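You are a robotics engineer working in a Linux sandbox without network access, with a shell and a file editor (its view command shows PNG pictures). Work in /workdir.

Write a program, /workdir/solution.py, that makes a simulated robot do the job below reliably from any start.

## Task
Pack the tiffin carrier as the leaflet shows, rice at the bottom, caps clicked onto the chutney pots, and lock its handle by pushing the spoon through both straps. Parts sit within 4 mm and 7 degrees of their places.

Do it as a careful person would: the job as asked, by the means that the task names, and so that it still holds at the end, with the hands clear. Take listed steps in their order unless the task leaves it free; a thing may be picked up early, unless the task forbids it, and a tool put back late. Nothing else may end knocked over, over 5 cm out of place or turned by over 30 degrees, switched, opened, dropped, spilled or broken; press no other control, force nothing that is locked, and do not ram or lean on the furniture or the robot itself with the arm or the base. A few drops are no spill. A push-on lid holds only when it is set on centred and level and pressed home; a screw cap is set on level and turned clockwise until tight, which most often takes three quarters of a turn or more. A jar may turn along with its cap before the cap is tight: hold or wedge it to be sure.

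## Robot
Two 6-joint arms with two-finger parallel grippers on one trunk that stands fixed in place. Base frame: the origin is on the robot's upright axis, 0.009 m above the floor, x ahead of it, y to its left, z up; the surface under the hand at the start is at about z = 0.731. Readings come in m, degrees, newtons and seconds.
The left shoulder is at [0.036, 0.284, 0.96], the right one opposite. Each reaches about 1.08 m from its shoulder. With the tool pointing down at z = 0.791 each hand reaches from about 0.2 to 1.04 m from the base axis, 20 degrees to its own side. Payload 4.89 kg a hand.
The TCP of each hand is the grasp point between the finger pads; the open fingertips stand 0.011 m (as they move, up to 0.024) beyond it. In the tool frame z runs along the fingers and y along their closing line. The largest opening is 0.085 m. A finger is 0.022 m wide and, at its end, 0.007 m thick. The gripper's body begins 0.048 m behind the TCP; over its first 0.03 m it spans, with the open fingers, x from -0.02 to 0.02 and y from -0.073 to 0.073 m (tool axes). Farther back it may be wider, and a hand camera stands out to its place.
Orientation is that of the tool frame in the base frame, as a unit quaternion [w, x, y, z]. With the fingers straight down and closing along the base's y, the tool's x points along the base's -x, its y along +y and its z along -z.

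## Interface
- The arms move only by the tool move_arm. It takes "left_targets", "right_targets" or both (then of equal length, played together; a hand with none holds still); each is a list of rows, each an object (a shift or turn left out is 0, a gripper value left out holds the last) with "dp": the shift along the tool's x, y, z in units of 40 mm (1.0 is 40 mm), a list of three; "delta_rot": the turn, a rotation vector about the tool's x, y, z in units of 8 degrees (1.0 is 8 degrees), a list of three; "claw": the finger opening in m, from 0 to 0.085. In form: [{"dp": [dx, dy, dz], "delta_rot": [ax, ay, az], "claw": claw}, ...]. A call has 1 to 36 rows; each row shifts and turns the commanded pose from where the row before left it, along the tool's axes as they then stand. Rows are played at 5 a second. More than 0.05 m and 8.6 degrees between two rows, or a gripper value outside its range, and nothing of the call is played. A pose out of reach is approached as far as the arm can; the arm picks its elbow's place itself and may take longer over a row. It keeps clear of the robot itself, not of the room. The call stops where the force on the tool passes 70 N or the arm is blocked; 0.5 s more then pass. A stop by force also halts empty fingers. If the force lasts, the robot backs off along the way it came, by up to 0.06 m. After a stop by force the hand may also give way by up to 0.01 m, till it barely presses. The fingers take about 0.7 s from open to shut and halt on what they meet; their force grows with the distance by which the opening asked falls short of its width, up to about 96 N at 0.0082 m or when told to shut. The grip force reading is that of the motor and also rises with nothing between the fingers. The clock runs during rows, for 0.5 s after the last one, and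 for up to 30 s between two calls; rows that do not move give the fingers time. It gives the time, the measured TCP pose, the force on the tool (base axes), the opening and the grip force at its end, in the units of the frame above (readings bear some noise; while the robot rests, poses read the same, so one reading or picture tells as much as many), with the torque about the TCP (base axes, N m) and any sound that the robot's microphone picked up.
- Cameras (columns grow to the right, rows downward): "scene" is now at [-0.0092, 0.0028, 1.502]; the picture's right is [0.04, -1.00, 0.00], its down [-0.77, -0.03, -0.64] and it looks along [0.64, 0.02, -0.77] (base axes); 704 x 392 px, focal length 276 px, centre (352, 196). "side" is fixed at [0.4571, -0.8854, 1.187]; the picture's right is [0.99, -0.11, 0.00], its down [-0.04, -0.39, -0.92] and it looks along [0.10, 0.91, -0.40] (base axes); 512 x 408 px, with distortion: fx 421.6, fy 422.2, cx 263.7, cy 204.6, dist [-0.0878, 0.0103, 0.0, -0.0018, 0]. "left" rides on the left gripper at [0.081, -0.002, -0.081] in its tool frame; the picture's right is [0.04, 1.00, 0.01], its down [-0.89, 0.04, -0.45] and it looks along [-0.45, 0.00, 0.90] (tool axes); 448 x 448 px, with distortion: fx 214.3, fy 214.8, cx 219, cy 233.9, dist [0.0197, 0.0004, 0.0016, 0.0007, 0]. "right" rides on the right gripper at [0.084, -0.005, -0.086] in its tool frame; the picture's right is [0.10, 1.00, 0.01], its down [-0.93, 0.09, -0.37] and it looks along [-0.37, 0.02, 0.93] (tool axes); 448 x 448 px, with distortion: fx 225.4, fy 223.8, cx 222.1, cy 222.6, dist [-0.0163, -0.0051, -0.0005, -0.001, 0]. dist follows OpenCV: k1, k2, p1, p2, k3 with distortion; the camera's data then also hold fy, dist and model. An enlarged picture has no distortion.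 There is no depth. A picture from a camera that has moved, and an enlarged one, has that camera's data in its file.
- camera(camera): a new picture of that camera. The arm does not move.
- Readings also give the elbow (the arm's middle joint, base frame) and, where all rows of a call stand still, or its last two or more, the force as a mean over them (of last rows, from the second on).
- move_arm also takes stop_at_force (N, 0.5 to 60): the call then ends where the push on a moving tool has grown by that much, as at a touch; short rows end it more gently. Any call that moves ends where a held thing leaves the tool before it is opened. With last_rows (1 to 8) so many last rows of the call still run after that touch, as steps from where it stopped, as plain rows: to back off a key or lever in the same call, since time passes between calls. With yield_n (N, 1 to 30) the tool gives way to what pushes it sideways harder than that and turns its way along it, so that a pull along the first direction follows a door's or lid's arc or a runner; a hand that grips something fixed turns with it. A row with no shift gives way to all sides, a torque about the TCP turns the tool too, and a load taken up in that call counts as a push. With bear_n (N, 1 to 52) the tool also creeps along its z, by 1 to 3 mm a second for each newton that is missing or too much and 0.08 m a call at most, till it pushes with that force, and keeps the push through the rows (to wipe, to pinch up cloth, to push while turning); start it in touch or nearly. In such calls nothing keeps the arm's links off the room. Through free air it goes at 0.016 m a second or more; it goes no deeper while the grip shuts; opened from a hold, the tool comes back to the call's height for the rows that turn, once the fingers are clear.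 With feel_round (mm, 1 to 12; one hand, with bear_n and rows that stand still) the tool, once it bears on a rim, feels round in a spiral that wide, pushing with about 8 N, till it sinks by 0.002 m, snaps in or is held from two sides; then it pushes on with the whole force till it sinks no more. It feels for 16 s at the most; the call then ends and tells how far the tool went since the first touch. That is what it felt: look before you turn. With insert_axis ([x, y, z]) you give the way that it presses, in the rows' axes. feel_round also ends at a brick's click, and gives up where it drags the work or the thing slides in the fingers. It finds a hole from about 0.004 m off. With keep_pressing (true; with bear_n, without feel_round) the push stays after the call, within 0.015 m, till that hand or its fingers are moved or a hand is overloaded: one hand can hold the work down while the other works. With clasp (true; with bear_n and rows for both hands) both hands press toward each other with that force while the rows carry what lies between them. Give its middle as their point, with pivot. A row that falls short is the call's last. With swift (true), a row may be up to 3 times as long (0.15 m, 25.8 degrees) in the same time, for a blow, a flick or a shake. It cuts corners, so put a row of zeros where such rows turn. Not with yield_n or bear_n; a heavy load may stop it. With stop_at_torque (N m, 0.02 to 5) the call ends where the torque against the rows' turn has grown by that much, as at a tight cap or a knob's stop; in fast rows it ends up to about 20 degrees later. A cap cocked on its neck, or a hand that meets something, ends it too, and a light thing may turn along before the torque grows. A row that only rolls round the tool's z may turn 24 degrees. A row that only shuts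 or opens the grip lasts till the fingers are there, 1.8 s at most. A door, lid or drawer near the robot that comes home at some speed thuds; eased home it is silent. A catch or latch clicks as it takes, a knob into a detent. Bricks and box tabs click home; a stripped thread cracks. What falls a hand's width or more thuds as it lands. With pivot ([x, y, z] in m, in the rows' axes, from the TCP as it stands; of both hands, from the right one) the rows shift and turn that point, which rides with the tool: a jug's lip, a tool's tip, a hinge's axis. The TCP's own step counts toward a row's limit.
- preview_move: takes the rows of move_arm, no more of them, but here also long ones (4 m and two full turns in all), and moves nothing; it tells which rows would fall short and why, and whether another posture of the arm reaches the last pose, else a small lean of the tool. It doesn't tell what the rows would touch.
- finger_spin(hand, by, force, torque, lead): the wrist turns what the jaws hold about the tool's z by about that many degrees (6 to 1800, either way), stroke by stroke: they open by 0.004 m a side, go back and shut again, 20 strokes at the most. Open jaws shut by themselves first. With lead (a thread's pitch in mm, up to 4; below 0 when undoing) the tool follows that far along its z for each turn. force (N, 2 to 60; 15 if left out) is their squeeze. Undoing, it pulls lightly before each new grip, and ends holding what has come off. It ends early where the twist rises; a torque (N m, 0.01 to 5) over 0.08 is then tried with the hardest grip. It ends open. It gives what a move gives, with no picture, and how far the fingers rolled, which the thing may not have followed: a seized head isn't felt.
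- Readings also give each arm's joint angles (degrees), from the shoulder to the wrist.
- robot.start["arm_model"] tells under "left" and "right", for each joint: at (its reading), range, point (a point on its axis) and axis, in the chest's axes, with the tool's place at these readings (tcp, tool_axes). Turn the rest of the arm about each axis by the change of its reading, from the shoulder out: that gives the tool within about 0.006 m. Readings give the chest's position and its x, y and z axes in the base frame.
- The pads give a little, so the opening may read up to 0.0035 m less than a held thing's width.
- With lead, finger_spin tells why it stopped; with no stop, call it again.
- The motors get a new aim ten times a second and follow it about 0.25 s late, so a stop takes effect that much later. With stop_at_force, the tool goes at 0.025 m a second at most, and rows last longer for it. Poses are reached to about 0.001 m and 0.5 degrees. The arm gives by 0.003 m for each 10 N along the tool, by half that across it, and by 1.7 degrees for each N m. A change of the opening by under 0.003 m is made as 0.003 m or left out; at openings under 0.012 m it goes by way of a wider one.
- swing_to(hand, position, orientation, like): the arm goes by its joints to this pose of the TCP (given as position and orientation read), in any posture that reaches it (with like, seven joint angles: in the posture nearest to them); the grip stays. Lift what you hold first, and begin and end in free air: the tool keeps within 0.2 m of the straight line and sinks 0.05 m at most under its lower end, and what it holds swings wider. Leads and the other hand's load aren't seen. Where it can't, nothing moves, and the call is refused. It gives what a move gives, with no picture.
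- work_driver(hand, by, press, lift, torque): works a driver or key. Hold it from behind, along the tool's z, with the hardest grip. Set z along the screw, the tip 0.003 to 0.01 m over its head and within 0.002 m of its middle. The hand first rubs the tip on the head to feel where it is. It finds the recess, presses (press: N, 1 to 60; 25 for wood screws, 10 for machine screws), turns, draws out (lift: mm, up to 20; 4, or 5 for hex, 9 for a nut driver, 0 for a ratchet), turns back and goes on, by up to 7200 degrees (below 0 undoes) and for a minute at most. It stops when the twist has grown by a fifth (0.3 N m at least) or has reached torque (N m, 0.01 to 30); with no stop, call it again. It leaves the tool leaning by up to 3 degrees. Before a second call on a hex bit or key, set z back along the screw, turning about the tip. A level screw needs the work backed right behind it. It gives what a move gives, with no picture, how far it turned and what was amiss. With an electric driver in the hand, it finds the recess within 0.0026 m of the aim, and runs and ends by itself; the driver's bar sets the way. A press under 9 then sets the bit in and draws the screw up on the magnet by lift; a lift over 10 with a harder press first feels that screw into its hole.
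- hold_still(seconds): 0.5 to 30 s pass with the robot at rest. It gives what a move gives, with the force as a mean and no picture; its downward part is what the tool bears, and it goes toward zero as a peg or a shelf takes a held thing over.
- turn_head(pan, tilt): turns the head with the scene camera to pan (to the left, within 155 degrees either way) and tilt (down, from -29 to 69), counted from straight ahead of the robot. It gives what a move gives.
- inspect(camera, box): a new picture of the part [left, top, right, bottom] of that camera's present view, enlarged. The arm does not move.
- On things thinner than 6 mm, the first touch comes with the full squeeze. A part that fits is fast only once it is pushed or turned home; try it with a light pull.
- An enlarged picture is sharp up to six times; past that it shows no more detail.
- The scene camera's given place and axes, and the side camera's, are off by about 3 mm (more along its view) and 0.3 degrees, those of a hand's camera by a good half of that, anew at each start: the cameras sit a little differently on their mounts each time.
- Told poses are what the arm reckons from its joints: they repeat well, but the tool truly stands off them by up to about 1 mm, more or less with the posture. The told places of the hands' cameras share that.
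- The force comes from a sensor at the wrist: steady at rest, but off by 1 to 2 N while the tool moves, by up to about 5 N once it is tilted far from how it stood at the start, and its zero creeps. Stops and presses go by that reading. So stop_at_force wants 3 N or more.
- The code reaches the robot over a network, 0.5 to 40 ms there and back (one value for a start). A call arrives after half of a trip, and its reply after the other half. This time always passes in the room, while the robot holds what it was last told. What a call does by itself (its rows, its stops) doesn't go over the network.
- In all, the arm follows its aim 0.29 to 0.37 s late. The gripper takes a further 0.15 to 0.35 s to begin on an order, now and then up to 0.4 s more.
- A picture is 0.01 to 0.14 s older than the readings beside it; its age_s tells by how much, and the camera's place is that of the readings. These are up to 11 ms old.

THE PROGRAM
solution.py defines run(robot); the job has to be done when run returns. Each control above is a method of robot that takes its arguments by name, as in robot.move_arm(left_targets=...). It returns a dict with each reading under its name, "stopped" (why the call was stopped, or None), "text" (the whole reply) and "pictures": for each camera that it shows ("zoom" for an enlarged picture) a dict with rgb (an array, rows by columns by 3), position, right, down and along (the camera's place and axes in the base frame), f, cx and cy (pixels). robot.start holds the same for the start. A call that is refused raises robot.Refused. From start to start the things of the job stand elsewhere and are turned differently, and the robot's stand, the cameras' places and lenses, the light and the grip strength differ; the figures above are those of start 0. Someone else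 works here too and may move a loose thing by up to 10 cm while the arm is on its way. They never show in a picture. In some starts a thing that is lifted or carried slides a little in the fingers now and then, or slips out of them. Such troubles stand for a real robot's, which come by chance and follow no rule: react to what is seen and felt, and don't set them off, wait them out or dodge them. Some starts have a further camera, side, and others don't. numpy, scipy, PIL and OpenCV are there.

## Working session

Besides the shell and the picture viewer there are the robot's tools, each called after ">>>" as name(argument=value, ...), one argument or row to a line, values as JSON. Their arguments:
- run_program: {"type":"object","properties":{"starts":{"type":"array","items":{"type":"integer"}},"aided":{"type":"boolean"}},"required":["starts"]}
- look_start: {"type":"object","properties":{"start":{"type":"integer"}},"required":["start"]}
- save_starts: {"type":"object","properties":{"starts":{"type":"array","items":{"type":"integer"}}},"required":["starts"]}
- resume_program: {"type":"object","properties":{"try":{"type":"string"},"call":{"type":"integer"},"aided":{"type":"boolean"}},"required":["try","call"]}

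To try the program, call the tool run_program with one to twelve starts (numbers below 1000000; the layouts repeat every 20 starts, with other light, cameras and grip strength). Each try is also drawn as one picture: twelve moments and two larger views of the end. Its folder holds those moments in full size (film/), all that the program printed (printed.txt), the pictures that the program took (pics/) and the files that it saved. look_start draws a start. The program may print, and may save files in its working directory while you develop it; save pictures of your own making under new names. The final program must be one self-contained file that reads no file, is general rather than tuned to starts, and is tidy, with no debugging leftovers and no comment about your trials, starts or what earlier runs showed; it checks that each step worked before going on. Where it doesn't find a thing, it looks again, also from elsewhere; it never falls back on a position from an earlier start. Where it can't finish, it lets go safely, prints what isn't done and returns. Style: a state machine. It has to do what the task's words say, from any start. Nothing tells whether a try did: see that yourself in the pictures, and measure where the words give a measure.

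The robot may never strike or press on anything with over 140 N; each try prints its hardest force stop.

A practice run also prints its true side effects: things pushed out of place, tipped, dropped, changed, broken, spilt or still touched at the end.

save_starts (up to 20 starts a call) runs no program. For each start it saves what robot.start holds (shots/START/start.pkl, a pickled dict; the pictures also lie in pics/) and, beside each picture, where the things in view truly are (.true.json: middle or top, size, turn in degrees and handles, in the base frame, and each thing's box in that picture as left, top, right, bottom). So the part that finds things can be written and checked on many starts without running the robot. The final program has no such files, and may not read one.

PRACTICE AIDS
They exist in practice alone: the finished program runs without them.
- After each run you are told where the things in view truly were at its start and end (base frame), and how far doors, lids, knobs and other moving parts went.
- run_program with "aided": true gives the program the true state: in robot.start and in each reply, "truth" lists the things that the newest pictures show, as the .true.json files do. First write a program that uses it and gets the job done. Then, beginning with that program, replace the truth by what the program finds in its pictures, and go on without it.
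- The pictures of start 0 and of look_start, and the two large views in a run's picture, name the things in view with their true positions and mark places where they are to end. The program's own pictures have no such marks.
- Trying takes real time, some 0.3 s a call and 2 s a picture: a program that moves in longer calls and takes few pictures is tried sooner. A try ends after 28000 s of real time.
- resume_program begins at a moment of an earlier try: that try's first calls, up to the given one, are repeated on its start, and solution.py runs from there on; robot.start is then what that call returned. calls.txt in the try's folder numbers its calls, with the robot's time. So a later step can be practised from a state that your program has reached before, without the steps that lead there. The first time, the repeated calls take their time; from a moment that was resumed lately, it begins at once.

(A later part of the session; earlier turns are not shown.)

```bash
cd /workdir && cat src/f_bench.py src/h_plan.py
```

```text
# ------------------------------------------------------------------------------------------- what is on the bench

@dataclass(eq=False)
class Part:
    kind: Kind
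    pose: Pose
    loose: bool = True
    tries: int = 0
    slips: int = 0
    grasps: tuple = ()      # the tool poses in which it has been taken so far
    home: Pose = None       # where it lay when it was first taken


class Bench:
    """Where the parts are, as last seen. The board's frame is that of the carrier: x to the left, y to the robot."""

    def __init__(self, frame_pose, scale):
        self.board, self.scale = frame_pose, scale
        self.frame = Part(FRAME, frame_pose, loose=False)
        self.parts = [self.frame]

    def anchor(self, frame_pose, scale):
        """Takes a better measurement of the frame, and carries the other parts along."""
        for part in self.parts:
            part.pose = Pose(frame_pose.p + (part.pose.p - self.board.p) * scale / self.scale, part.pose.axes)
        self.board = self.frame.pose = frame_pose
        self.scale = scale

    def loose(self, kind=None):
        return [part for part in self.parts if part.loose and kind in (None, part.kind)]

    def solid(self, part):
        return part.pose @ (part.kind.solid * (1 if part.kind is LEAFLET else self.scale))

    def obstacles(self, point, radius, but):
        """Points on each thing that stands near a place."""
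        solids = [self.solid(part) for part in self.parts if part is not but]
        solids.append(self.board @ (self.scale * BOARD_SOLID))
        return [points for solid in solids if len(points := solid[apart(solid, point) < radius])]

    @property
    def table(self):
        return self.board.p[2] - BOARD_HEIGHT * self.scale

    @property
    def safe_height(self):
        """Nothing but the leaflet reaches this high."""
        return max(self.solid(part)[:, 2].max() for part in self.parts if part.kind is not LEAFLET) + 16

    def aside(self, point):
        """How far a point lies to the left of the carrier."""
        return (self.board.inverse() @ point)[..., 0]

    def in_carrier(self, point):
        return apart(point, self.frame.pose.p) < TIN_RADIUS * self.scale

    def contents(self, tin):
        return [part for part in self.parts if tin.kind in TINS and part.kind.small
                and apart(part.pose.p, tin.pose.p) < TIN_RADIUS and 0 < part.pose.p[2] - tin.pose.p[2] < TIN_PITCH]

    def vacant(self, point, part):
        """Whether a part can be at a point: not under the table, and not in the place of its like."""
        return point[2] > self.table - 6 and not any(
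            other.kind is part.kind and apart(other.pose.p, point) < part.kind.radius for other in self.parts if other is not part)

    def covered(self, view, point, parts):
        """Whether a view shows a point within the outline of one of the parts."""
        pixel = tuple(map(float, view.pixels(point)))
        outlines = (part.kind.plain.seen(part.pose, self.scale, view.pose.p) for part in parts)
        hulls = [self.solid(part) if part.kind is LEAFLET else outline.points[outline.sense > 0]
                 for part, outline in zip(parts, outlines)]
        return any(cv2.pointPolygonTest(cv2.convexHull(np.float32(view.pixels(hull))), pixel, False) > 0 for hull in hulls)

    def notice(self, sights):
        """Takes in what is new in some (view, middle, extent), and forgets the places that parts have left."""
        larger = []
        for kind, (count, _, _) in SIGNS.items():
            fixed = [part for part in self.parts if not part.loose]
            count -= sum(part.kind is kind for part in fixed)
            if count == 0 or kind is LEAFLET:
                continue
            finds = [find for view, around, extent in sights for find in recognise(kind, view, around, extent, self.scale)
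                     if np.all(np.abs(self.board.inverse() @ find.pose.p) < (570, 340, 100))
                     and not self.covered(view, find.pose.p + UP * kind.level, fixed + larger)]
            seen = []
            for find in sorted(finds, key=lambda find: -find.quality):
                known = [part for part in self.loose(kind) if apart(part.pose.p, find.pose.p) < 24]
                if not known and len(seen) < count:
                    known = [Part(kind, find.pose)]
                    self.parts += known
                seen += [part for part in known if part not in seen]
            gone = [part for part in self.loose(kind) if part not in seen and (len(seen) == count or any(
                np.all(np.abs(part.pose.p - around)[:2] < extent) for _, around, extent in sights))]
            for part in gone[:max(len(self.loose(kind)) - count, 0)]:
                self.parts.remove(part)
            larger += self.loose(kind)

    def free_spots(self, part):
        """Some places on the board with room round them, the best first. The spoon goes back on its rests."""
        if part.kind is SPOON:
            return [part.home or part.pose]
        spots = self.board @ (self.scale * lattice(span(-300, 300, 15), span(-20, 150, 15), 0))
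        others = np.vstack([self.solid(other)[::3] for other in self.parts if other is not part])
        room = np.array([apart(others, spot).min() for spot in spots]) - part.kind.radius * self.scale
        merits = np.minimum(room, 50) + 0.1 * apart(spots, self.board.p) - 0.12 * np.abs(self.aside(spots))
        chosen = []
        for index in np.argsort(-merits):
            if room[index] >= min(room.max(), 5) and all(apart(spots[index], spot) > 70 for spot in chosen):
                chosen.append(spots[index])
        return [Pose(spot, self.board.axes) for spot in chosen[:4]]


# ---------------------------------------------------------------------------------------------------- planning

@dataclass
class Hold:
    """How the parts of a kind are gripped and set down."""
    points: list            # the places between the pads, the best first; the fingers close along their y
    width: float
    squeeze: float          # how much less than the width the fingers are told
    bite: float             # how far the fingertips pass the point
    below: float            # how far below the point a corner of a fingertip may reach
    pitches: tuple          # the leans of the hand that will do, the best first
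    near: float = 3.0       # how far short of the seat it may come to rest and count as in
    drop: float = 0.0       # how far above the seat soft food is let go
    play: float = 10.0      # how far the fingers open to let go
    leans: tuple = (0,)     # the leans with which the part may be let go
    rises: tuple = (0, 3)   # how much higher it may be gripped where the fingertips lack room

    @property
    def soft(self):
        return self.drop > 0

    @property
    def beyond(self):
        """How far past the seat the hand feels for it."""
        return 0 if self.soft else 8

    def depth(self, pitch, scale):
        """The bite that a lean leaves."""
        lean = np.radians(abs(pitch))
        return min(self.bite * scale, (self.below * scale - 11 * np.sin(lean)) / np.cos(lean))

    def grip(self, point, pitch, scale):
        return point @ down(0, pitch) @ shift(z=self.depth(pitch, scale) - finger_reach(self.width * scale))

    def grips(self, scale):
        """Each (cost, tool pose in the part's frame)."""
        for rise, (rank, point), pitch in product(self.rises, enumerate(self.points), self.pitches):
            shallow = rise + self.bite * scale - self.depth(pitch, scale)
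            cost = 0.15 * shallow + 0.04 * (rank // 2) + 0.004 * abs(pitch - self.pitches[0])
            yield cost, self.grip(Pose(scale * point.p, point.axes).raised(rise), pitch, scale)

    def opposite_grips(self, grip, scale):
        """Where a second hand, leaning out of the way, can take a tin's rim; in the first hand's frame."""
        point = turn(z=180) @ grip @ down()
        point = point.raised(TIN_HEIGHT * scale - point.p[2])
        return [grip.inverse() @ self.grip(point @ turn(z=yaw), pitch, scale)
                for yaw, pitch in product((0, 180), (36, -36))]


RIM_POINTS = [turn(z=yaw) @ shift(0, y, TIN_HEIGHT) for yaw in (0, 25, -25) for y in (61.3, -61.3)]
HOLDS = {
    RICE_TIN: Hold(RIM_POINTS, 3.5, 10, 13.2, 13.2, (0,), near=2),
    QUARTERED_TIN: Hold(RIM_POINTS, 3.5, 10, 17, 17, (0,), near=2),
    GREEN_TIN: Hold(RIM_POINTS, 3.5, 10, 17, 17, (0,), near=2),
    IDLI: Hold([shift(z=11.5)], 45.9, 1.5, 10, 10, (0, 12, -12, 22, -22),
               near=5, drop=1.5, play=1.6, leans=(0, 12, -12)),
    POT: Hold([shift(z=21)], 43, 2.2, 8, 9.5, (0, 8, -8, 16, -16), near=4.5, play=3.5),
    CAP: Hold([shift(z=8.5)], 48.8, 2.5, 6, 6, (0, 8, -8, 16, -16), near=2.7, play=3.5),
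    LADDU: Hold([shift(z=15.5)], 31.5, 0.25, 9, 13, (0, 10, -10, 20, -20, 30, -30),
                near=5, drop=1.5, play=2.85, leans=(0, 10, -10)),
    LID: Hold([shift(z=16)], 47.3, 6, 4.8, 4.8, (0, 8, -8), near=2),
    HANDLE: Hold([shift(10, 0, 48)], 16.8, 9, 9, 20, (45, 55, 35), near=8),
    SPOON: Hold([shift(77.5, 0, 7.3)], 28.6, 29, 9, 14, (52, 46, 40), near=4, rises=(0, 4, 8, 9)),
}


@dataclass
class Step:
    """A line of the leaflet: a part, the earlier step whose part carries it, and its seat on that part."""
    name: str
    kind: Kind
    base: str
    seat: Pose


STEPS = [
    Step("rice tin", RICE_TIN, "frame", shift(z=FRAME_FLOOR)),
    Step("quartered tin", QUARTERED_TIN, "rice tin", shift(z=TIN_PITCH)),
    *(Step(f"idli {n}", IDLI, "quartered tin", turn(z=135 + 90 * n) @ shift(36.5, 0, TIN_FLOOR)) for n in (1, 2, 3, 4)),
    Step("green tin", GREEN_TIN, "quartered tin", shift(z=TIN_PITCH)),
    *(Step(f"pot {n}", POT, "green tin", shift(0, y, TIN_FLOOR)) for n, y in ((1, -31.5), (2, 31.5))),
    *(Step(f"cap {n}", CAP, f"pot {n}", shift(z=22.2)) for n in (1, 2)),
    *(Step(f"laddu {n}", LADDU, "green tin", shift(x, 0, TIN_FLOOR)) for n, x in ((1, 38.7), (2, -38.7))),
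    Step("lid", LID, "green tin", shift(z=TIN_HEIGHT - 3.4)),
    Step("handle", HANDLE, "frame", shift(z=HANDLE_SEAT)),
    Step("spoon", SPOON, "handle", shift(-17, 0, 4.3) @ turn(z=180)),
]


LIFT, OPEN_TO_TAKE, SPOON_STROKE = 45 * UP, 10.0, 166.0
SURROUNDS = {IDLI: DIVIDER_TOP, LADDU: LINER_TOP}   # what the fingertips have to stay above in the tins


@dataclass
class Visit:
    """A way for the hand to a goal: freely from the top down to the hover, by feel from there on."""
    cost: float
    goal: Pose
    way: np.ndarray         # from the goal to the hover
    rest: Pose = None       # where the part then is
    top: Pose = None
    helpers: dict = None    # the arm that goes along

    @property
    def hover(self):
        return self.goal.moved(self.way)


def cheapest(choices):
    return min((choice for choice in choices if choice and choice.cost < np.inf), key=attrgetter("cost"), default=None)


def aloft(arm, bench, tool, load=None):
    """The pose raised until hand and load are at the safe height, with room for the load to sag.

    Where the reach is short, that room is given up and the hand leans towards the shoulder.
    """
    load = np.zeros((1, 3)) if load is None else load
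    low = min(lowest_point(tool, 10), (tool @ load)[:, 2].min())
    axis = unit(np.cross(UP, arm.shoulder - tool.p))
    for lean, sag in [(0, 8), (0, 4)] + [(lean, lean) for lean in range(0, 16, 3)]:
        dip = np.linalg.norm(load, axis=1).max() * np.sin(np.radians(sag))
        pose = Pose(tool.p, turn(*lean * axis).axes @ tool.axes).raised(max(bench.safe_height + dip - low, 0))
        if arm.reaches(pose):
            break
    return pose


def risk(arm, obstacles, path, opening):
    """A cost that grows as a hand comes near things, and is infinite where it would touch one."""
    gaps = np.min([clearances(obstacles, tool, opening) for pose in path for tool in arm.hands(pose).values()], axis=0)
    return np.inf if gaps.min(initial=20) < 1 else np.exp(-gaps / 4).sum()


def safest(arm, bench, part, visits, opening, load=None):
    """The visit that costs least once its risk and the wrist's turn are counted in, if any can be made."""
    twist = arm.posture(arm.goal)[1]
    visits = [replace(visit, cost=visit.cost + 0.0004 * abs(arm.posture(visit.goal)[1] - twist), helpers=arm.helpers)
              for visit in visits if arm.reaches(visit.goal) and arm.reaches(visit.hover)]
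    obstacles = visits and bench.obstacles(visits[0].goal.p, 350 if arm.helpers else 220, part)
    bounds = [visit.cost + risk(arm, obstacles, [visit.goal], opening) for visit in visits]
    best = None
    for index in np.argsort(bounds):
        if bounds[index] >= (best.cost - 0.01 if best else np.inf):
            break
        visit = visits[index]
        top = aloft(arm, bench, visit.hover, load)
        if arm.reaches(top):
            path = arm.steps(top, visit.hover, 150) + arm.steps(visit.hover, visit.goal, 90)
            best = cheapest([best, replace(visit, cost=visit.cost + risk(arm, obstacles, path, opening), top=top)])
    return best


def ways_in(bench, kind, seat, goal):
    """The ways from a goal to its hover that suit a kind of part."""
    if not bench.in_carrier(seat.p):
        return [LIFT]
    if kind is SPOON:
        return [seat.axes[:, 0] * SPOON_STROKE * bench.scale]
    if not kind.small:
        return [bench.frame.pose @ (UP * (STRAP_TOP * bench.scale + 8)) - seat.p]
    height = (30 if kind is CAP else 50) * bench.scale
    return [UP * height] + [unit(UP - goal.axes[:, 2]) * height] * (kind is IDLI)


def plan_release(arm, bench, part, seat, grip):
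    """The safest way to set a part on a seat, given the tool's pose in the part's frame."""
    kind, hold, scale = part.kind, HOLDS[part.kind], bench.scale
    pivot, visits, inside = Pose(3 * UP, grip.axes), [], bench.in_carrier(seat.p)
    floor = scale * (SURROUNDS.get(kind, -np.inf) - TIN_FLOOR) if inside else bench.board.p[2] - seat.p[2]
    for lean in hold.leans:
        leant = pivot @ turn(y=lean) @ pivot.inverse()
        height = max(0.15 * abs(lean) + hold.drop, floor + 2.2 - lowest_point(leant @ grip, hold.width * scale))
        for yaw in range(0, 360, kind.period if (inside or kind is SPOON) and kind.period else 15):
            rest = seat.raised(height) @ turn(z=yaw) @ leant
            visits += [Visit(0.006 * abs(lean) + 0.02 * max(height, 0), rest @ grip, way, rest) for way in ways_in(bench, kind, seat, rest @ grip)]
    return safest(arm, bench, part, visits, hold.width * scale + hold.play, grip.inverse() @ (scale * kind.solid))


def alike(tool, other):
    return np.linalg.norm(tool.p - other.p) < 5 and abs(tool.axes[:, 1] @ other.axes[:, 1]) > 0.94


def plan_take(arm, bench, part, seat, helper=None):
    """The safest way to take a part so that it can then be set on a seat. Grasps that failed before cost more."""
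    kind, hold, scale = part.kind, HOLDS[part.kind], bench.scale
    best, floor, width = None, min(bench.table, bench.solid(part)[:, 2].min()), hold.width * scale
    for cost, grip in hold.grips(scale):
        goals = [part.pose @ turn(z=yaw) @ grip for yaw in range(0, 360, kind.period or 15)]
        visits = [Visit(cost + 0.2 * sum(alike(goal, tried) for tried in part.grasps), goal, LIFT)
                  for goal in goals if lowest_point(goal, width) > floor + 1]
        teams = [arm.helped_by({helper: offset}) for offset in hold.opposite_grips(grip, scale)] if helper else [arm]
        for team in teams if not best or cost < best.cost else ():
            take = safest(team, bench, part, visits, width + OPEN_TO_TAKE, grip.inverse() @ (scale * kind.solid))
            release = take and take is cheapest([best, take]) and plan_release(team, bench, part, seat, grip)
            if release and team.turns_as_one(take.goal, release.goal):
                best = cheapest([best, replace(take, cost=take.cost + release.cost)])
    return best


def plan_press(arm, bench, cap):
    """The safest way to bring the shut fingertips, or their lower edge if the hand leans, onto a cap's middle."""
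    top = cap.pose.levelled().raised(11 * bench.scale)
    visits = [Visit(0.02 * abs(pitch), top @ down(yaw, pitch) @ shift(11 * np.sign(pitch), 0, -finger_reach(0)), 20 * UP)
              for yaw, pitch in product(range(0, 360, 15), (0, 10, -10))]
    return safest(arm, bench, cap, visits, 0)


SWINGS = sorted(range(-165, 181, 15), key=abs)


def vantages(arm, bench, point, directions, distance=300, yaw=None):
    """Poses from which an arm's camera sees a point, leaning the directions towards the arm as far as need be."""
    inward = unit((arm.parking.p - point) * (1, 1, 0))
    leaflets = [bench.solid(part) for part in bench.parts if part.kind is LEAFLET]
    yaw = arm.yaw(arm.goal) if yaw is None else yaw

    def free(pose):
        return (arm.reaches(pose) and lowest_point(pose, 10) > bench.safe_height
                and clearances(leaflets, pose, WIDE_OPEN).min(initial=20) >= 20)

    for lean in np.arange(0, 1.5, 0.15):
        poses, last = [], yaw
        for direction in np.array(directions):
            pose = next(filter(free, (arm.viewpoint(point, direction + lean * inward, distance + further, last + change)
                                      for further in (0, 40, 90) for change in SWINGS)), None)
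            if not pose:
                break
            poses, last = poses + [pose], arm.yaw(pose)
        else:
            return poses
    raise Trouble(f"the {arm.name} camera can't get a view of that place")
```

```bash
cd /workdir && cat src/a_geometry.py src/b_gripper.py src/c_view.py src/g_arm.py
```

```text
"""Packs the tiffin carrier as its leaflet shows and locks the handle with the spoon.

Lengths are in millimetres and angles in degrees, in the robot's base frame. A part's own frame has its origin in
the middle of its foot, z up, and x along its straps, lugs or length. Sizes are nominal: the cameras measure the
one factor by which the set at hand differs from them.
"""
from copy import copy
from dataclasses import dataclass, field, replace
from enum import Enum, auto
from functools import lru_cache, partial
from itertools import cycle, product
from operator import attrgetter

import cv2
import numpy as np
from scipy.spatial.transform import Rotation


class Trouble(Exception):
    """A step did not go as it should."""


# ---------------------------------------------------------------------------------------------------- geometry

UP = np.array([0.0, 0.0, 1.0])


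class Pose:
    """A rigid placement. It is applied to another pose, or to points, with @."""

    def __init__(self, p=(0, 0, 0), axes=np.eye(3)):
        self.p = np.array(p, float)
        self.axes = np.array(axes, float)

    def __matmul__(self, other):
        if isinstance(other, Pose):
            return Pose(self.p + self.axes @ other.p, self.axes @ other.axes)
        return np.asarray(other) @ self.axes.T + self.p

    def inverse(self):
        return Pose(-self.p @ self.axes, self.axes.T)

    def moved(self, step):
        return Pose(self.p + step, self.axes)

    def raised(self, height):
        return self.moved(UP * height)

    def levelled(self):
        return Pose(self.p, turn(z=self.yaw).axes)

    @property
    def yaw(self):
        """The turn about the upright that remains once the tilt is taken out."""
        a = self.axes
        return np.degrees(np.arctan2(a[1, 0] - a[0, 1], a[0, 0] + a[1, 1]))

    @property
    def tilt(self):
        return np.degrees(np.arccos(np.clip(self.axes[2, 2], -1, 1)))

    @property
    def rotation(self):
        return Rotation.from_matrix(self.axes).as_rotvec(degrees=True)


def shift(x=0.0, y=0.0, z=0.0):
    return Pose((x, y, z))


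def turn(x=0.0, y=0.0, z=0.0):
    return Pose(axes=cv2.Rodrigues(np.radians([x, y, z]))[0])


def down(yaw=0.0, pitch=0.0):
    """The tool pointing down, turned about the upright and then leant about its closing line."""
    return turn(z=yaw) @ turn(y=180 + pitch)


def unit(vectors):
    return vectors / (np.linalg.norm(vectors, axis=-1, keepdims=True) + 1e-12)


def wrap(angle, period=360):
    return (angle + period / 2) % period - period / 2


def apart(a, b):
    """The distance of two points as seen from above."""
    return np.linalg.norm((np.asarray(a) - b)[..., :2], axis=-1)


def circle(radius, z, count):
    angles = np.linspace(0, 2 * np.pi, count, endpoint=False)
    return np.c_[radius * np.cos(angles), radius * np.sin(angles), np.full(count, z)]


def lattice(xs, ys, zs):
    return np.stack(np.meshgrid(xs, ys, zs, indexing="ij"), -1).reshape(-1, 3).astype(float)


# ----------------------------------------------------------------------------------------------------- gripper

WIDE_OPEN = 85.0
PADS = shift(z=18)      # about where the pads touch what they hold


def finger_reach(opening):
    """How far the fingertips stand beyond the TCP: they swing on links."""
    return np.sqrt(57.5 ** 2 - (opening / 2 - 5.7) ** 2) - 33


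@lru_cache(8)
def gripper_boxes(opening):
    """The hand as boxes in the tool frame, indexed by box, axis and (low, high)."""
    y, z = opening / 2, finger_reach(opening)
    finger = [(-11, 11, y, y + 7.5, z - 38, z),
              (-7.5, 7.5, y + 7.5, y + 12, z - 38, z - 6),
              (-7.5, 7.5, y + 7.5, y + 14, z - 38, z - 9),
              (-13, 13, y + 1, y + 16, z - 60, z - 38),
              (-7.5, 7.5, y + 14, y + 33, z - 60, z - 42),
              (-18, 18, 5, y + 12, -88, z - 60),
              (-6, 6, y + 12, y / 2 + 54, -58, z - 60),
              (-6, 6, 20, 71, -86, -55)]
    mirrored = [(x0, x1, -y1, -y0, z0, z1) for x0, x1, y0, y1, z0, z1 in finger]
    body = [(-13, 13, -43, 43, -110, -50), (-55, -30, -17, 17, -123, -81),
            (-38, 38, -22, 22, -240, -99), (-22, 22, -38, 38, -240, -99), (-31, 31, -31, 31, -240, -99)]
    camera = [(62, 104, -19, 19, -120, -79), (35, 75, -8, 8, -128, -101)]
    return np.array(finger + mirrored + body + camera, np.float32).reshape(-1, 3, 2)


def lowest_point(tool, opening):
    return tool.p[2] + (gripper_boxes(opening) * tool.axes[2][:, None]).min(axis=2).sum(axis=1).min()


def clearances(obstacles, tool, opening):
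    """The hand's distance from each set of points, as far as 20, leaving out what lies well below it."""
    boxes, floor = gripper_boxes(opening), lowest_point(tool, opening) - 1.5
    distances = np.full(len(obstacles), 20.0)
    for index, points in enumerate(obstacles):
        local = tool.inverse() @ points[points[:, 2] > floor]
        local = local[np.all(np.abs(local - (25, 0, -105)) < (100, 95, 155), axis=1), None].astype(np.float32)
        gaps = np.maximum(np.maximum(boxes[:, :, 0] - local, local - boxes[:, :, 1]), 0)
        distances[index] = np.sqrt(np.einsum("ijk,ijk->ij", gaps, gaps).min(initial=400))
    return distances


# ---------------------------------------------------------------------------------------------------- pictures

def camera_pose(picture):
    axes = np.array([picture["right"], picture["down"], picture["along"]]).T
    return Pose(1000 * np.array(picture["position"]), Rotation.from_matrix(axes).as_matrix())


class View:
    """An undistorted picture, where it was taken from, and the hand that may hide some of it."""

    def __init__(self, picture, correction, tool=None, opening=None):
        self.rgb = picture["rgb"]
        self.tones = cv2.GaussianBlur(16 * np.sqrt(self.rgb.astype(np.float32) + 8), (0, 0), 0.8)
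        self.pose = camera_pose(picture) @ correction
        self.focal = picture["f"]
        self.middle = np.array([picture["cx"], picture["cy"]]) - 0.5
        self.hidden = np.zeros(self.rgb.shape[:2], np.uint8)
        for box in gripper_boxes(opening)[:17] if tool else ():
            corners = self.pixels(tool @ lattice(*(box + (-1, 1))))
            cv2.fillConvexPoly(self.hidden, cv2.convexHull(np.clip(corners, -3e4, 3e4).astype(np.int32)), 1)

    def pixels(self, points):
        local = self.pose.inverse() @ points
        return self.focal * local[..., :2] / np.maximum(local[..., 2:], 1) + self.middle

    def sample(self, image, points):
        """The image's values at a two-dimensional array of points."""
        where = self.pixels(points).astype(np.float32)
        return cv2.remap(image, where, None, cv2.INTER_LINEAR, borderMode=cv2.BORDER_REPLICATE)

    def pixel_size(self, point):
        return max((self.pose.inverse() @ point)[2], 30) / self.focal

    def shows(self, points):
        """Which points lie in the picture and not behind the fingers."""
        where = self.pixels(points)
        inside = np.all((where > 3) & (where < np.array(self.rgb.shape[1::-1]) - 4), axis=-1)
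        where = (where * inside[..., None]).astype(int)
        return inside & (self.hidden[where[..., 1], where[..., 0]] == 0)


class Camera:
    """Takes enlarged pictures of a place. It rides on a hand or stands still."""

    def __init__(self, robot, name, carrier=Pose()):
        self.robot, self.name = robot, name
        self.lens = robot.camera(camera=name)["pictures"][name]
        self.mount = carrier.inverse() @ camera_pose(self.lens)
        self.correction = Pose()

    def view(self, point, radius, tool=None, opening=None):
        x, y, depth = ((tool or Pose()) @ self.mount @ self.correction).inverse() @ point
        size = np.array(self.lens["rgb"].shape[1::-1])
        half = size * np.clip(self.lens["f"] * radius / depth / size.min(), 1 / 12, 1 / 2)
        middle = self.lens["f"] * np.array([x, y]) / depth + (self.lens["cx"], self.lens["cy"])
        middle = np.clip(middle, half, size - half)
        box = [int(round(edge)) for edge in np.r_[middle - half, middle + half]]
        return View(self.robot.inspect(camera=self.name, box=box)["pictures"]["zoom"], self.correction, tool, opening)


# -------------------------------------------------------------------------------------------------------- arms

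class Arm:
    """One arm with its gripper and camera. While the other arm helps it to carry, both move as one."""

    ROW_SHIFT, ROW_TURN, ROWS_A_SECOND, ROWS_A_CALL = 40.0, 8.0, 5, 36
    ROOM_LEFT, ROOM_RIGHT = 535.0, 720.0    # how far the bench runs on beside the carrier
    BERTH = 170.0                           # how far camera and wrist stay from the other, parked hand
    ABREAST = 80.0                          # how far the left wrist stays left of the right one when both carry

    def __init__(self, robot, name):
        self.robot, self.name = robot, name
        self.side = 1 if name == "left" else -1
        self.reading = robot.start
        self.goal = self.pose
        self.row_axes = self.pose.axes
        self.camera = Camera(robot, name, self.pose)

        model = robot.start["arm_model"][name]
        joints, axes = 1000 * np.array(model["point"]), np.array(model["axis"])
        self.shoulder = joints[0] + 1000 * np.array(robot.start["chest position"])
        self.span = sum(np.linalg.norm(np.cross(joints[b] - joints[a], axes[1])) for a, b in ((1, 3), (3, 4)))
        self.wrist_aside = (joints[5] - joints[0]) @ axes[1]
        self.wrist_link = abs((joints[6] - joints[5]) @ axes[5])
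        self.wrist = -UP * abs((1000 * np.array(model["tcp"]) - joints[5]) @ axes[6])
        self.parking = down().moved(self.shoulder + (440, self.wrist_aside, 220))
        self.neighbour = self.parking.p * (1, -1, 1)
        self.board = turn(z=90)
        self.helpers = {}       # the arm that helps, with its tool's pose in this tool's frame
        self.margin = 0.0       # how much it keeps in hand of its reach and of its room
        self.clicked = False

    # ---- readings

    @property
    def pose(self):
        w, x, y, z = self.reading[self.name + "_orientation"]
        axes = Rotation.from_quat([x, y, z, w]).as_matrix()
        return Pose(1000 * np.array(self.reading[self.name + "_position"]), axes)

    @property
    def opening(self):
        return min(1000 * self.reading[self.name + "_gripper_width"], WIDE_OPEN)

    @property
    def squeeze(self):
        return self.reading[self.name + "_grip_force"]

    @property
    def touched(self):
        return "force" in str(self.reading["stopped"])

    @property
    def mishap(self):
        if "left the tool" in str(self.reading["stopped"]):
            return Trouble("it slipped")
        return Trouble(f"the {self.name} arm did not get where it was sent")

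    # ---- reach

    @property
    def team(self):
        return {self: Pose(), **self.helpers}

    def hands(self, tool):
        """Each arm that goes along to a tool pose, with the pose of its own tool."""
        return {arm: tool @ offset for arm, offset in self.team.items()}

    def helped_by(self, helpers):
        """A stand-in for this arm to plan with, which leaves a margin for the load to shift."""
        arm = copy(self)
        arm.helpers, arm.margin = helpers, 12.0
        return arm

    def posture(self, tool):
        """The arm's heading at a tool pose, the tool's turn against that, and where the forearm ends."""
        wrist = tool @ self.wrist - self.shoulder
        heading = np.arctan2(wrist[1], wrist[0]) - np.arcsin(np.clip(self.wrist_aside / np.hypot(*wrist[:2]), -1, 1))
        across = np.array([-np.sin(heading), np.cos(heading), 0])
        joint = wrist - self.wrist_link * unit(np.cross(tool.axes[:, 2], across)) - self.wrist_aside * across
        return np.degrees(heading), wrap((tool @ turn(y=180)).yaw - np.degrees(heading)), joint

    def yaw(self, tool):
        """The tool's turn about the upright, counted the way round that the wrist turns."""
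        return sum(self.posture(tool)[:2])

    def leeway(self, tool):
        """How far a pose lies within the joints' ranges and keeps the arm off the walls."""
        _, twist, joint = self.posture(tool)
        aside = (self.board.inverse() @ (self.shoulder + joint))[0]
        return min(2 * (155 - abs(twist)), np.hypot(*joint[:2]) - 130, self.span - 12 - np.linalg.norm(joint),
                   self.ROOM_LEFT - aside, self.ROOM_RIGHT + aside)

    def reaches(self, tool):
        """Whether a pose is in range and keeps the arms off each other."""
        hands = self.hands(tool).items()
        if self.helpers:
            room = (sum(arm.side * (pose @ arm.wrist)[1] for arm, pose in hands) - self.ABREAST) / 2
        else:
            gaps = tool @ [self.camera.mount.p, self.wrist] - self.neighbour
            room = np.hypot(apart(gaps, 0), np.minimum(gaps[:, 2], 0)).min() - self.BERTH
        return room > self.margin and all(arm.leeway(pose) > self.margin for arm, pose in hands)

    def turns_as_one(self, start, end):
        """Whether the wrists of both hands can turn the same way round from one pose to another."""
        return np.ptp([arm.yaw(end @ offset) - arm.yaw(start @ offset) for arm, offset in self.team.items()]) < 180

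    def drawn_in(self, pose):
        """The pose, moved level towards the parking place until it is within reach."""
        inward = unit(sum(arm.parking.p - pose.p for arm in self.team) * (1, 1, 0))
        return next(filter(self.reaches, (pose.moved(way * inward) for way in range(0, 200, 10))), pose)

    # ---- moves

    def steps(self, start, end, speed):
        """Poses along a straight line, one a row, turning the way round that the wrist allows."""
        yaws = self.yaw(start), self.yaw(end)
        leans = [(down(yaw).inverse() @ pose).rotation for pose, yaw in zip((start, end), yaws)]
        swing = abs(yaws[1] - yaws[0]) + np.linalg.norm(leans[1] - leans[0])
        count = int(max(np.linalg.norm(end.p - start.p) * self.ROWS_A_SECOND / speed,
                        swing * len(self.team) / self.ROW_TURN)) + 1
        line = np.linspace(np.r_[start.p, leans[0], yaws[0]], np.r_[end.p, leans[1], yaws[1]], count + 1)
        return [(down(at[6]) @ turn(*at[3:6])).moved(at[:3]) for at in line[1:]]

    def row_to(self, pose, opening):
        """The row that takes the goal to a pose. The robot rounds each row, so the next makes up for that."""
        step = np.round((pose.p - self.goal.p) @ self.row_axes, 1)
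        twist = np.round((self.goal.inverse() @ pose).rotation, 2)
        self.goal = self.goal.moved(self.row_axes @ step) @ turn(*twist)
        self.row_axes = self.row_axes @ turn(*twist).axes
        row = {"dp": (step / self.ROW_SHIFT).tolist(), "delta_rot": (twist / self.ROW_TURN).tolist()}
        return row if opening is None else {**row, "claw": float(np.clip(opening, 0, WIDE_OPEN)) / 1000}

    def play(self, *rows, **options):
        """Plays a list of rows, or one for each hand, and tells whether they ran to their end."""
        targets = {arm.name + "_targets": own for arm, own in zip(self.team, cycle(rows))}
        reading = self.robot.move_arm(**targets, **options)
        for arm in self.team:
            arm.reading = reading
        self.clicked |= "snap" in reading["text"].partition("heard:")[2]
        return not reading["stopped"] and "out of reach" not in reading["text"]

    def catch_up(self):
        """Lets the next rows count from where the hands truly are."""
        for arm in self.team:
            arm.goal = Pose(arm.pose.p, arm.goal.axes)

    def try_move(self, *poses, speed=200.0, opening=None, rest=1, **options):
        """Moves through the poses and tells whether the hand got there."""
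        path = [self.goal]
        for pose in poses:
            path += self.steps(path[-1], pose, speed)
        path += path[-1:] * rest
        for first in range(1, len(path), self.ROWS_A_CALL):
            rows = [[arm.row_to(pose @ offset, opening) for pose in path[first:first + self.ROWS_A_CALL]]
                    for arm, offset in self.team.items()]
            if not self.play(*rows, **options):
                for arm, own in zip(self.team, rows):
                    if np.abs([row["delta_rot"] for row in own]).sum() * self.ROW_TURN > 0.2 or not self.touched:
                        arm.goal, arm.row_axes = arm.pose, arm.pose.axes
                self.catch_up()
                return False
        return True

    def move(self, *poses, **options):
        """Moves through the poses into free air, and makes sure by the reading that the hand is there."""
        for way in (poses, poses[-1:], poses[-1:]):
            if not self.try_move(*way, **options):
                break
            if all(np.linalg.norm(arm.pose.p - arm.goal.p) < 4 for arm in self.team):
                return
            self.catch_up()
        raise self.mishap

    def travel(self, pose, speed=200.0, **options):
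        """Moves through free air on a way that stays within reach."""
        self.move(*map(self.drawn_in, self.steps(self.goal, pose, speed)[:-1]), pose, speed=speed, **options)

    def settle(self, pose):
        """Goes to a pose close by, making up for what the arm stands off its goal."""
        for arm in self.team:
            arm.goal = arm.pose
        self.move(pose, speed=60, rest=2)

    def feel(self, pose, force, speed=20.0, near=0.0):
        """Moves until the hand meets something that doesn't give; returns how far short of the pose it is."""
        short = np.inf
        while not self.try_move(pose, speed=speed, stop_at_force=force):
            before, short = short, np.linalg.norm(pose.p - self.pose.p)
            if not self.touched:
                raise self.mishap
            if short < near or short > before - 0.7:
                return short
        return 0.0

    def standing_off(self, tool, helping):
        """A helping hand's pose, moved away from this hand's."""
        return helping.moved(70 * unit((helping @ self.wrist - tool @ self.wrist) * (1, 1, 0)))

    def join(self, helper, offset, tool, opening):
        """Brings both hands from their parking places to a pose, first the one on whose side of the bench it is."""
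        self.travel(self.parking)
        stations = {self: tool, helper: helper.drawn_in(self.standing_off(tool, tool @ offset))}
        for arm in sorted(stations, key=lambda arm: apart(arm.parking.p, tool.p)):
            arm.travel(stations[arm], opening=opening)
        helper.move(tool @ offset, speed=80)
        self.helpers = {helper: offset}

    def part_ways(self):
        helpers, self.helpers = self.helpers, {}
        for helper in helpers:
            helper.move(helper.drawn_in(self.standing_off(self.goal, helper.goal)), speed=80)
            helper.travel(helper.parking)

    # ---- fingers and camera

    def claw(self, opening):
        self.play([{"claw": float(np.clip(opening, 0, WIDE_OPEN)) / 1000}, {}, {}])

    def pinches(self):
        """Whether the fingers press on something. A light touch takes several readings to tell."""
        forces = [] if self.reading["stopped"] else [self.squeeze]
        while len(forces) < 3 and sum(forces) < 1.05:
            self.play([{}])
            forces.append(self.squeeze)
        return sum(forces) > 1.05 and any(arm.opening > 1.5 for arm in self.team)

    def spans(self, width):
        return all(abs(arm.opening - width) < min(4.5, 0.7 * width) for arm in self.team)

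    def view(self, point, radius):
        return self.camera.view(point, radius, self.pose, self.opening)

    def viewpoint(self, point, direction, distance, yaw):
        """The pose whose camera sees a point, clear of the fingers, from a direction."""
        direction = unit(np.array(direction, float))
        lean = turn(*np.degrees(np.arccos(direction[2])) * unit(np.cross(UP, direction)))
        return (lean @ down(yaw, 8)).moved(point + distance * direction) @ Pose(-self.camera.mount.p)
```

```bash
cd /workdir && cat dev/log.py dev/fall.py tools/build.sh tools/resume.sh tools/c.sh tools/ed.py
```

```text
# ---- development wrapper (never part of the final file)
import pickle, time, traceback, sys
LOG, FITS, TRACE = [], [], []
np.set_printoptions(precision=1, suppress=True, linewidth=200)
TRUTH = {}
NAMES = {"rice tin": "rice", "quartered tin": "quartered", "green tin": "green", "pot": "chutney", "straps": "frame", "tin": " tin"}


def say(*a):
    TRACE.append("%4d " % (len(LOG) - 1) + " ".join(str(x) for x in a))


def slim(reply):
    out = dict(reply)
    out["pictures"] = {k: dict(p, rgb=cv2.imencode(".jpg", p["rgb"][..., ::-1], [1, 97, cv2.IMWRITE_JPEG_SAMPLING_FACTOR, cv2.IMWRITE_JPEG_SAMPLING_FACTOR_444])[1]) for k, p in reply.get("pictures", {}).items()}
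    return out


class Tap:
    def __init__(self, robot):
        self._robot, self.start, self.Refused = robot, robot.start, robot.Refused
        LOG.append(("start", {}, slim(robot.start)))

    def __getattr__(self, name):
        def call(**kw):
            try:
                reply = getattr(self._robot, name)(**kw)
            except self.Refused as e:
                LOG.append((name, kw, {"refused": str(e)})); say("REFUSED", e)
                raise
            LOG.append((name, kw, slim(reply)))
            if reply.get("pictures"): TRUTH["now"] = reply.get("truth") or []
            if name == "move_arm":
              for h in [h for h in ("left", "right") if h + "_targets" in kw]:
                rows = kw[h + "_targets"]
                extra = [l[:110] for l in reply["text"].split("\n") if "heard" in l or "reach" in l]
                if len([k for k in kw if "targets" in k]) == 2 or reply["stopped"] or extra or "dp" not in rows[0] or "stop_at_force" in kw and len(rows) < 36:
                    say("   ", h[0], {k: v for k, v in kw.items() if "targets" not in k} or "", "claw %.1f" % (1000 * rows[0]["claw"]) if "claw" in rows[0] else "", 1000 * np.array(reply[h + "_position"]), "F", reply[h + "_force"], "w %.1f g %.1f" % (1000 * reply[h + "_gripper_width"], reply[h + "_grip_force"]),
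                        ("TOUCH" if "as much as was asked" in reply["stopped"] else reply["stopped"][:200]) if reply["stopped"] else "", extra or "")
            return reply
        return call


def versus(kind, pose, scale):
    ts = [t for t in TRUTH.get("now", []) if NAMES.get(kind.name, kind.name) in t["name"] and t["size"][0] < .26]
    if not ts: return ""
    t = min(ts, key=lambda t: np.linalg.norm(1000 * np.array(t["centre"]) - pose @ (0, 0, 500 * t["size"][2])))
    d = pose @ (0, 0, 500 * t["size"][2]) - 1000 * np.array(t["centre"])
    return "| err %s yaw %s tilt* %s" % (d, "%.1f" % wrap(pose.yaw - t["yaw"], 180) if kind.period else "-", t["tilt"])


_vi = View.__init__
def _view_init(self, picture, correction, tool=None, opening=None):
    _vi(self, picture, correction, tool, opening)
    self.info = (len(LOG) - 1, (correction.p, correction.axes), tool and (tool.p, tool.axes), opening)
View.__init__ = _view_init


def _spy(f):
    def g(kind, views, guess, scale, *a, **k):
        r = f(kind, views, guess, scale, *a, **k)
        who = sys._getframe(1).f_code.co_name
        if hasattr(Packer, who):
            FITS.append(dict(who=who, kind=kind.name, views=[v.info for v in views], guess=(guess.p, guess.axes), pose=(r.pose.p, r.pose.axes), scale=r.scale, quality=r.quality, truth=TRUTH.get("now")))
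            say("  #%d" % (len(FITS) - 1), who, kind.name, "q %.2f" % r.quality, r.pose.p, "d", r.pose.p - guess.p, "yaw %.1f tilt %.1f" % (r.pose.yaw, r.pose.tilt), "s %.4f" % r.scale if r.scale != scale else "", versus(kind, r.pose, scale))
        return r
    return g
fit, measure = _spy(fit), _spy(measure)
_mm = measure_mount
def measure_mount(views, tin, scale):
    def calibrate(): return _spy(lambda *a: _mm(views, tin, scale))(ANY_TIN, views, tin, scale)
    return calibrate()
_rf = refit
def refit(kind, views, guesses, scale, slack):
    def remeasure(): return _spy(lambda *a: _rf(kind, views, guesses, scale, slack))(kind, views, guesses[0], scale)
    return remeasure()
_mh = measure_held
def measure_held(kind, views, tool, held, scale):
    def measure_load(): return _spy(lambda *a: _mh(kind, views, tool, held, scale))(kind, views, tool @ held, scale)
    return measure_load()

_ss = sight_spoon
def sight_spoon(view, handle, spoon, scale):
    def measure_spoon(): return _spy(lambda *a: _ss(view, handle, spoon, scale))(SPOON, [view], spoon, scale)
    before = view.pose
    r = measure_spoon(); c = before.inverse() @ view.pose
    FITS[-1]["views"] = [(view.info[0], (c.p, c.axes), None, None)]; FITS[-1]["handle"] = (handle.p, handle.axes)
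    e = handle.inverse() @ r.pose
    say("      rel tip", e @ (-99 * scale, 0, 0) / scale, "neck", e @ (58 * scale, 0, 0) / scale)
    return r


import io, base64, zlib
SNAPS = {}
def freeze(packer, name):
    class P(pickle.Pickler):
        def persistent_id(self, o):
            if isinstance(o, Kind): return ("kind", o.name)
            if isinstance(o, Tap): return ("robot", 0)
            if isinstance(o, type) and globals().get(o.__name__) is o: return ("class", o.__name__)
            if isinstance(o, np.ndarray) and o.ndim == 3 and o.dtype == np.uint8: return ("rgb", o.shape)
    b = io.BytesIO(); P(b, 1 + 1).dump((packer, name)); return zlib.compress(b.getvalue())
def thaw(blob, robot):
    class U(pickle.Unpickler):
        def persistent_load(self, i):
            return {"kind": lambda: next(k for k in globals().values() if isinstance(k, Kind) and k.name == i[1]), "robot": lambda: robot, "class": lambda: globals()[i[1]], "rgb": lambda: np.zeros(i[1], np.uint8)}[i[0]]()
    return U(io.BytesIO(zlib.decompress(blob))).load()
RESUME = None


def _state(name):
    f = getattr(Packer, name)
    def g(self):
        t = time.process_time()
        if name in ("choose", "take", "aim", "place", "thread", "set_aside", "check", "press", "recover"): SNAPS[len(LOG) - 1] = freeze(self, name)
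        if name != "choose": say(name.upper(), self.step and self.step.name, self.arm.name if name in ("take", "look") else "")
        try:
            return f(self)
        except Trouble as e:
            say("!! TROUBLE", e); raise
        finally:
            if name in ("plan", "aim") and self.visit:
                g_ = self.visit.goal
                say("    cost %.2f" % self.visit.cost, g_.p, "yaw %.0f pitch %.1f roll %.1f" % ((g_ @ turn(y=180)).yaw, np.degrees(np.arcsin(g_.axes[2, 0])), np.degrees(np.arcsin(g_.axes[2, 1]))), "way", self.visit.way, "cpu %.1f" % (time.process_time() - t))
            if name in ("survey", "search") and self.bench: say("    parts", len(self.bench.loose()))
    setattr(Packer, name, g)
for _s in State: _state(_s.name.lower())

_run = run


def run(robot):
    t0 = time.time()
    try:
        if RESUME:
            packer, name = thaw(base64.b64decode(RESUME[min(RESUME, key=lambda t: abs(t - robot.start["time_s"]))]), Tap(robot))
            for a in packer.arms:
                if not hasattr(a, 'helpers'): a.helpers = {}; a.wrist = -UP * a.hand_length
                if not hasattr(a, 'margin'): a.margin = 0.
            packer.run(State[name.upper()])
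        else:
            _run(Tap(robot))
    except Exception:
        say(traceback.format_exc()); print(traceback.format_exc()[-600:])
    finally:
        pickle.dump((LOG, FITS, SNAPS), open("log.pkl", "wb"))
        open("trace.txt", "w").write("\n".join(TRACE) + "\n")
        print("real %.0f s, cpu %.0f s, calls %d" % (time.time() - t0, time.process_time(), len(LOG)))


# ---- experiment: the wrapper lets each hard part fall once, somewhere on its way
STEPS[:] = [s for s in STEPS if s.kind not in (IDLI, LADDU)]
FALL = dict(done=set(), left=None, packer=None, rng=None, claw=0)
_ga = Tap.__getattr__
def _falling(self, name):
    call = _ga(self, name)
    if name != "move_arm": return call
    def move(**kw):
        P = FALL["packer"]; key = [k for k in kw if "targets" in k][0]; rows = kw[key]
        if "claw" in rows[0]: FALL["claw"] = rows[0]["claw"]
        if P and P.held and P.part.kind in (POT, CAP, LID, HANDLE, SPOON) and P.step.name not in FALL["done"] and len(kw) == 1 and "dp" in rows[0]:
            FALL["rng"] = FALL["rng"] or np.random.default_rng(int(self.start["pictures"]["scene"]["rgb"].sum()))
            if FALL["left"] is None: FALL["left"] = int(FALL["rng"].integers(0, 16))
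            k = FALL["left"]; FALL["left"] -= len(rows)
            if k < len(rows):
                FALL["left"] = None; FALL["done"].add(P.step.name)
                rows = [dict(r) for r in (rows + [{}] * 4)[:k + 4]][:36]; rows[k]["claw"] = (P.arm.opening + 5) / 1000
                call(**{key: rows})
                reply = dict(call(**{key: [{}, {}, {}, {"claw": FALL["claw"]}, {}]}), stopped="the held thing left the tool")
                t = [t for t in _ga(self, "camera")(camera="scene")["truth"] if NAMES.get(P.part.kind.name, P.part.kind.name) in t["name"] and t["size"][0] < .26]
                say("FELL", P.step.name, "from", 1000 * np.array(reply[key[:-7] + "position"]) - P.part.pose.p, "to", [((P.bench.board.inverse() @ (1000 * np.array(x["centre"]))).round().tolist(), x["tilt"]) for x in t])
                return reply
        return call(**kw)
    return move
Tap.__getattr__ = _falling
_choose = Packer.choose
def _choose_on(self):
    FALL["packer"] = self
    if self.step and self.troubles >= 5:
        say("GAVE UP", self.step.name)
        if self.step.kind in (HANDLE, SPOON): return State.FINISH
        if self.step.kind is POT: STEPS[:] = [s for s in STEPS if s.base != self.step.name]
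        if self.step.kind is LID: STEPS[-2].seat = shift(z=HANDLE_SEAT - 13.7); del STEPS[-1]
        STEPS.remove(self.step); self.troubles = 0
    return _choose(self)
Packer.choose = _choose_on
print = lambda *a: None
#!/bin/bash
# tools/build.sh [dev]
cd /workdir; cat src/*.py > solution.py
[ "$1" = dev ] && cat dev/log.py >> solution.py
python -c "import ast;ast.parse(open('/workdir/solution.py').read())" && python -c "import solution" && wc -l solution.py
#!/bin/bash
# tools/resume.sh RUN:CALL ... [extra.py] : dev build that goes on from those snapshots (told apart by the robot's time)
cd /workdir; tools/build.sh dev; python - "$@" <<'PY'
import pickle,base64,sys
R={}; extra=''
for a in sys.argv[1:]:
    if ':' not in a: extra=open(a).read(); continue
    r,c=a.split(':'); S=pickle.load(open('runs/%s/log.pkl'%r,'rb'))[2]
    t=[float(l.split()[1]) for l in open('runs/%s/calls.txt'%r) if l.split()[0]==c][0]
    R[t]=base64.b64encode(S[int(c)]); print(a,t)
open('solution.py','a').write('\nRESUME=%r\n'%R+extra)
PY
#!/bin/bash
# tools/c.sh RUN a b : compact trace
awk -v a=$2 -v b=$3 '$1>=a && $1<=b' /workdir/runs/$1/trace.txt | sed "s/  */ /g; s/{'stop_at_force': \(.\)}/s\1/; s/yaw 0.0 //; s/yaw - //; s/tilt 0.0 //" | grep -v -E "${4:-NOTHING}" | cut -c1-150
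def sub(f,*pairs):
    import glob
    f=glob.glob('/workdir/src/'+f+'*')[0] if '/' not in f else f
    s=open(f).read()
    for a,b in zip(pairs[::2],pairs[1::2]):
        assert s.count(a)==1,(s.count(a),a)
        s=s.replace(a,b)
    open(f,'w').write(s)
def block(f,start,end,new):
    import glob
    f=glob.glob('/workdir/src/'+f+'*')[0] if '/' not in f else f
    s=open(f).read(); assert s.count(start)==1,(s.count(start),start)
    i=s.index(start); j=s.index(end,i+1) if end else len(s)
    open(f,'w').write(s[:i]+new+s[j:])
```

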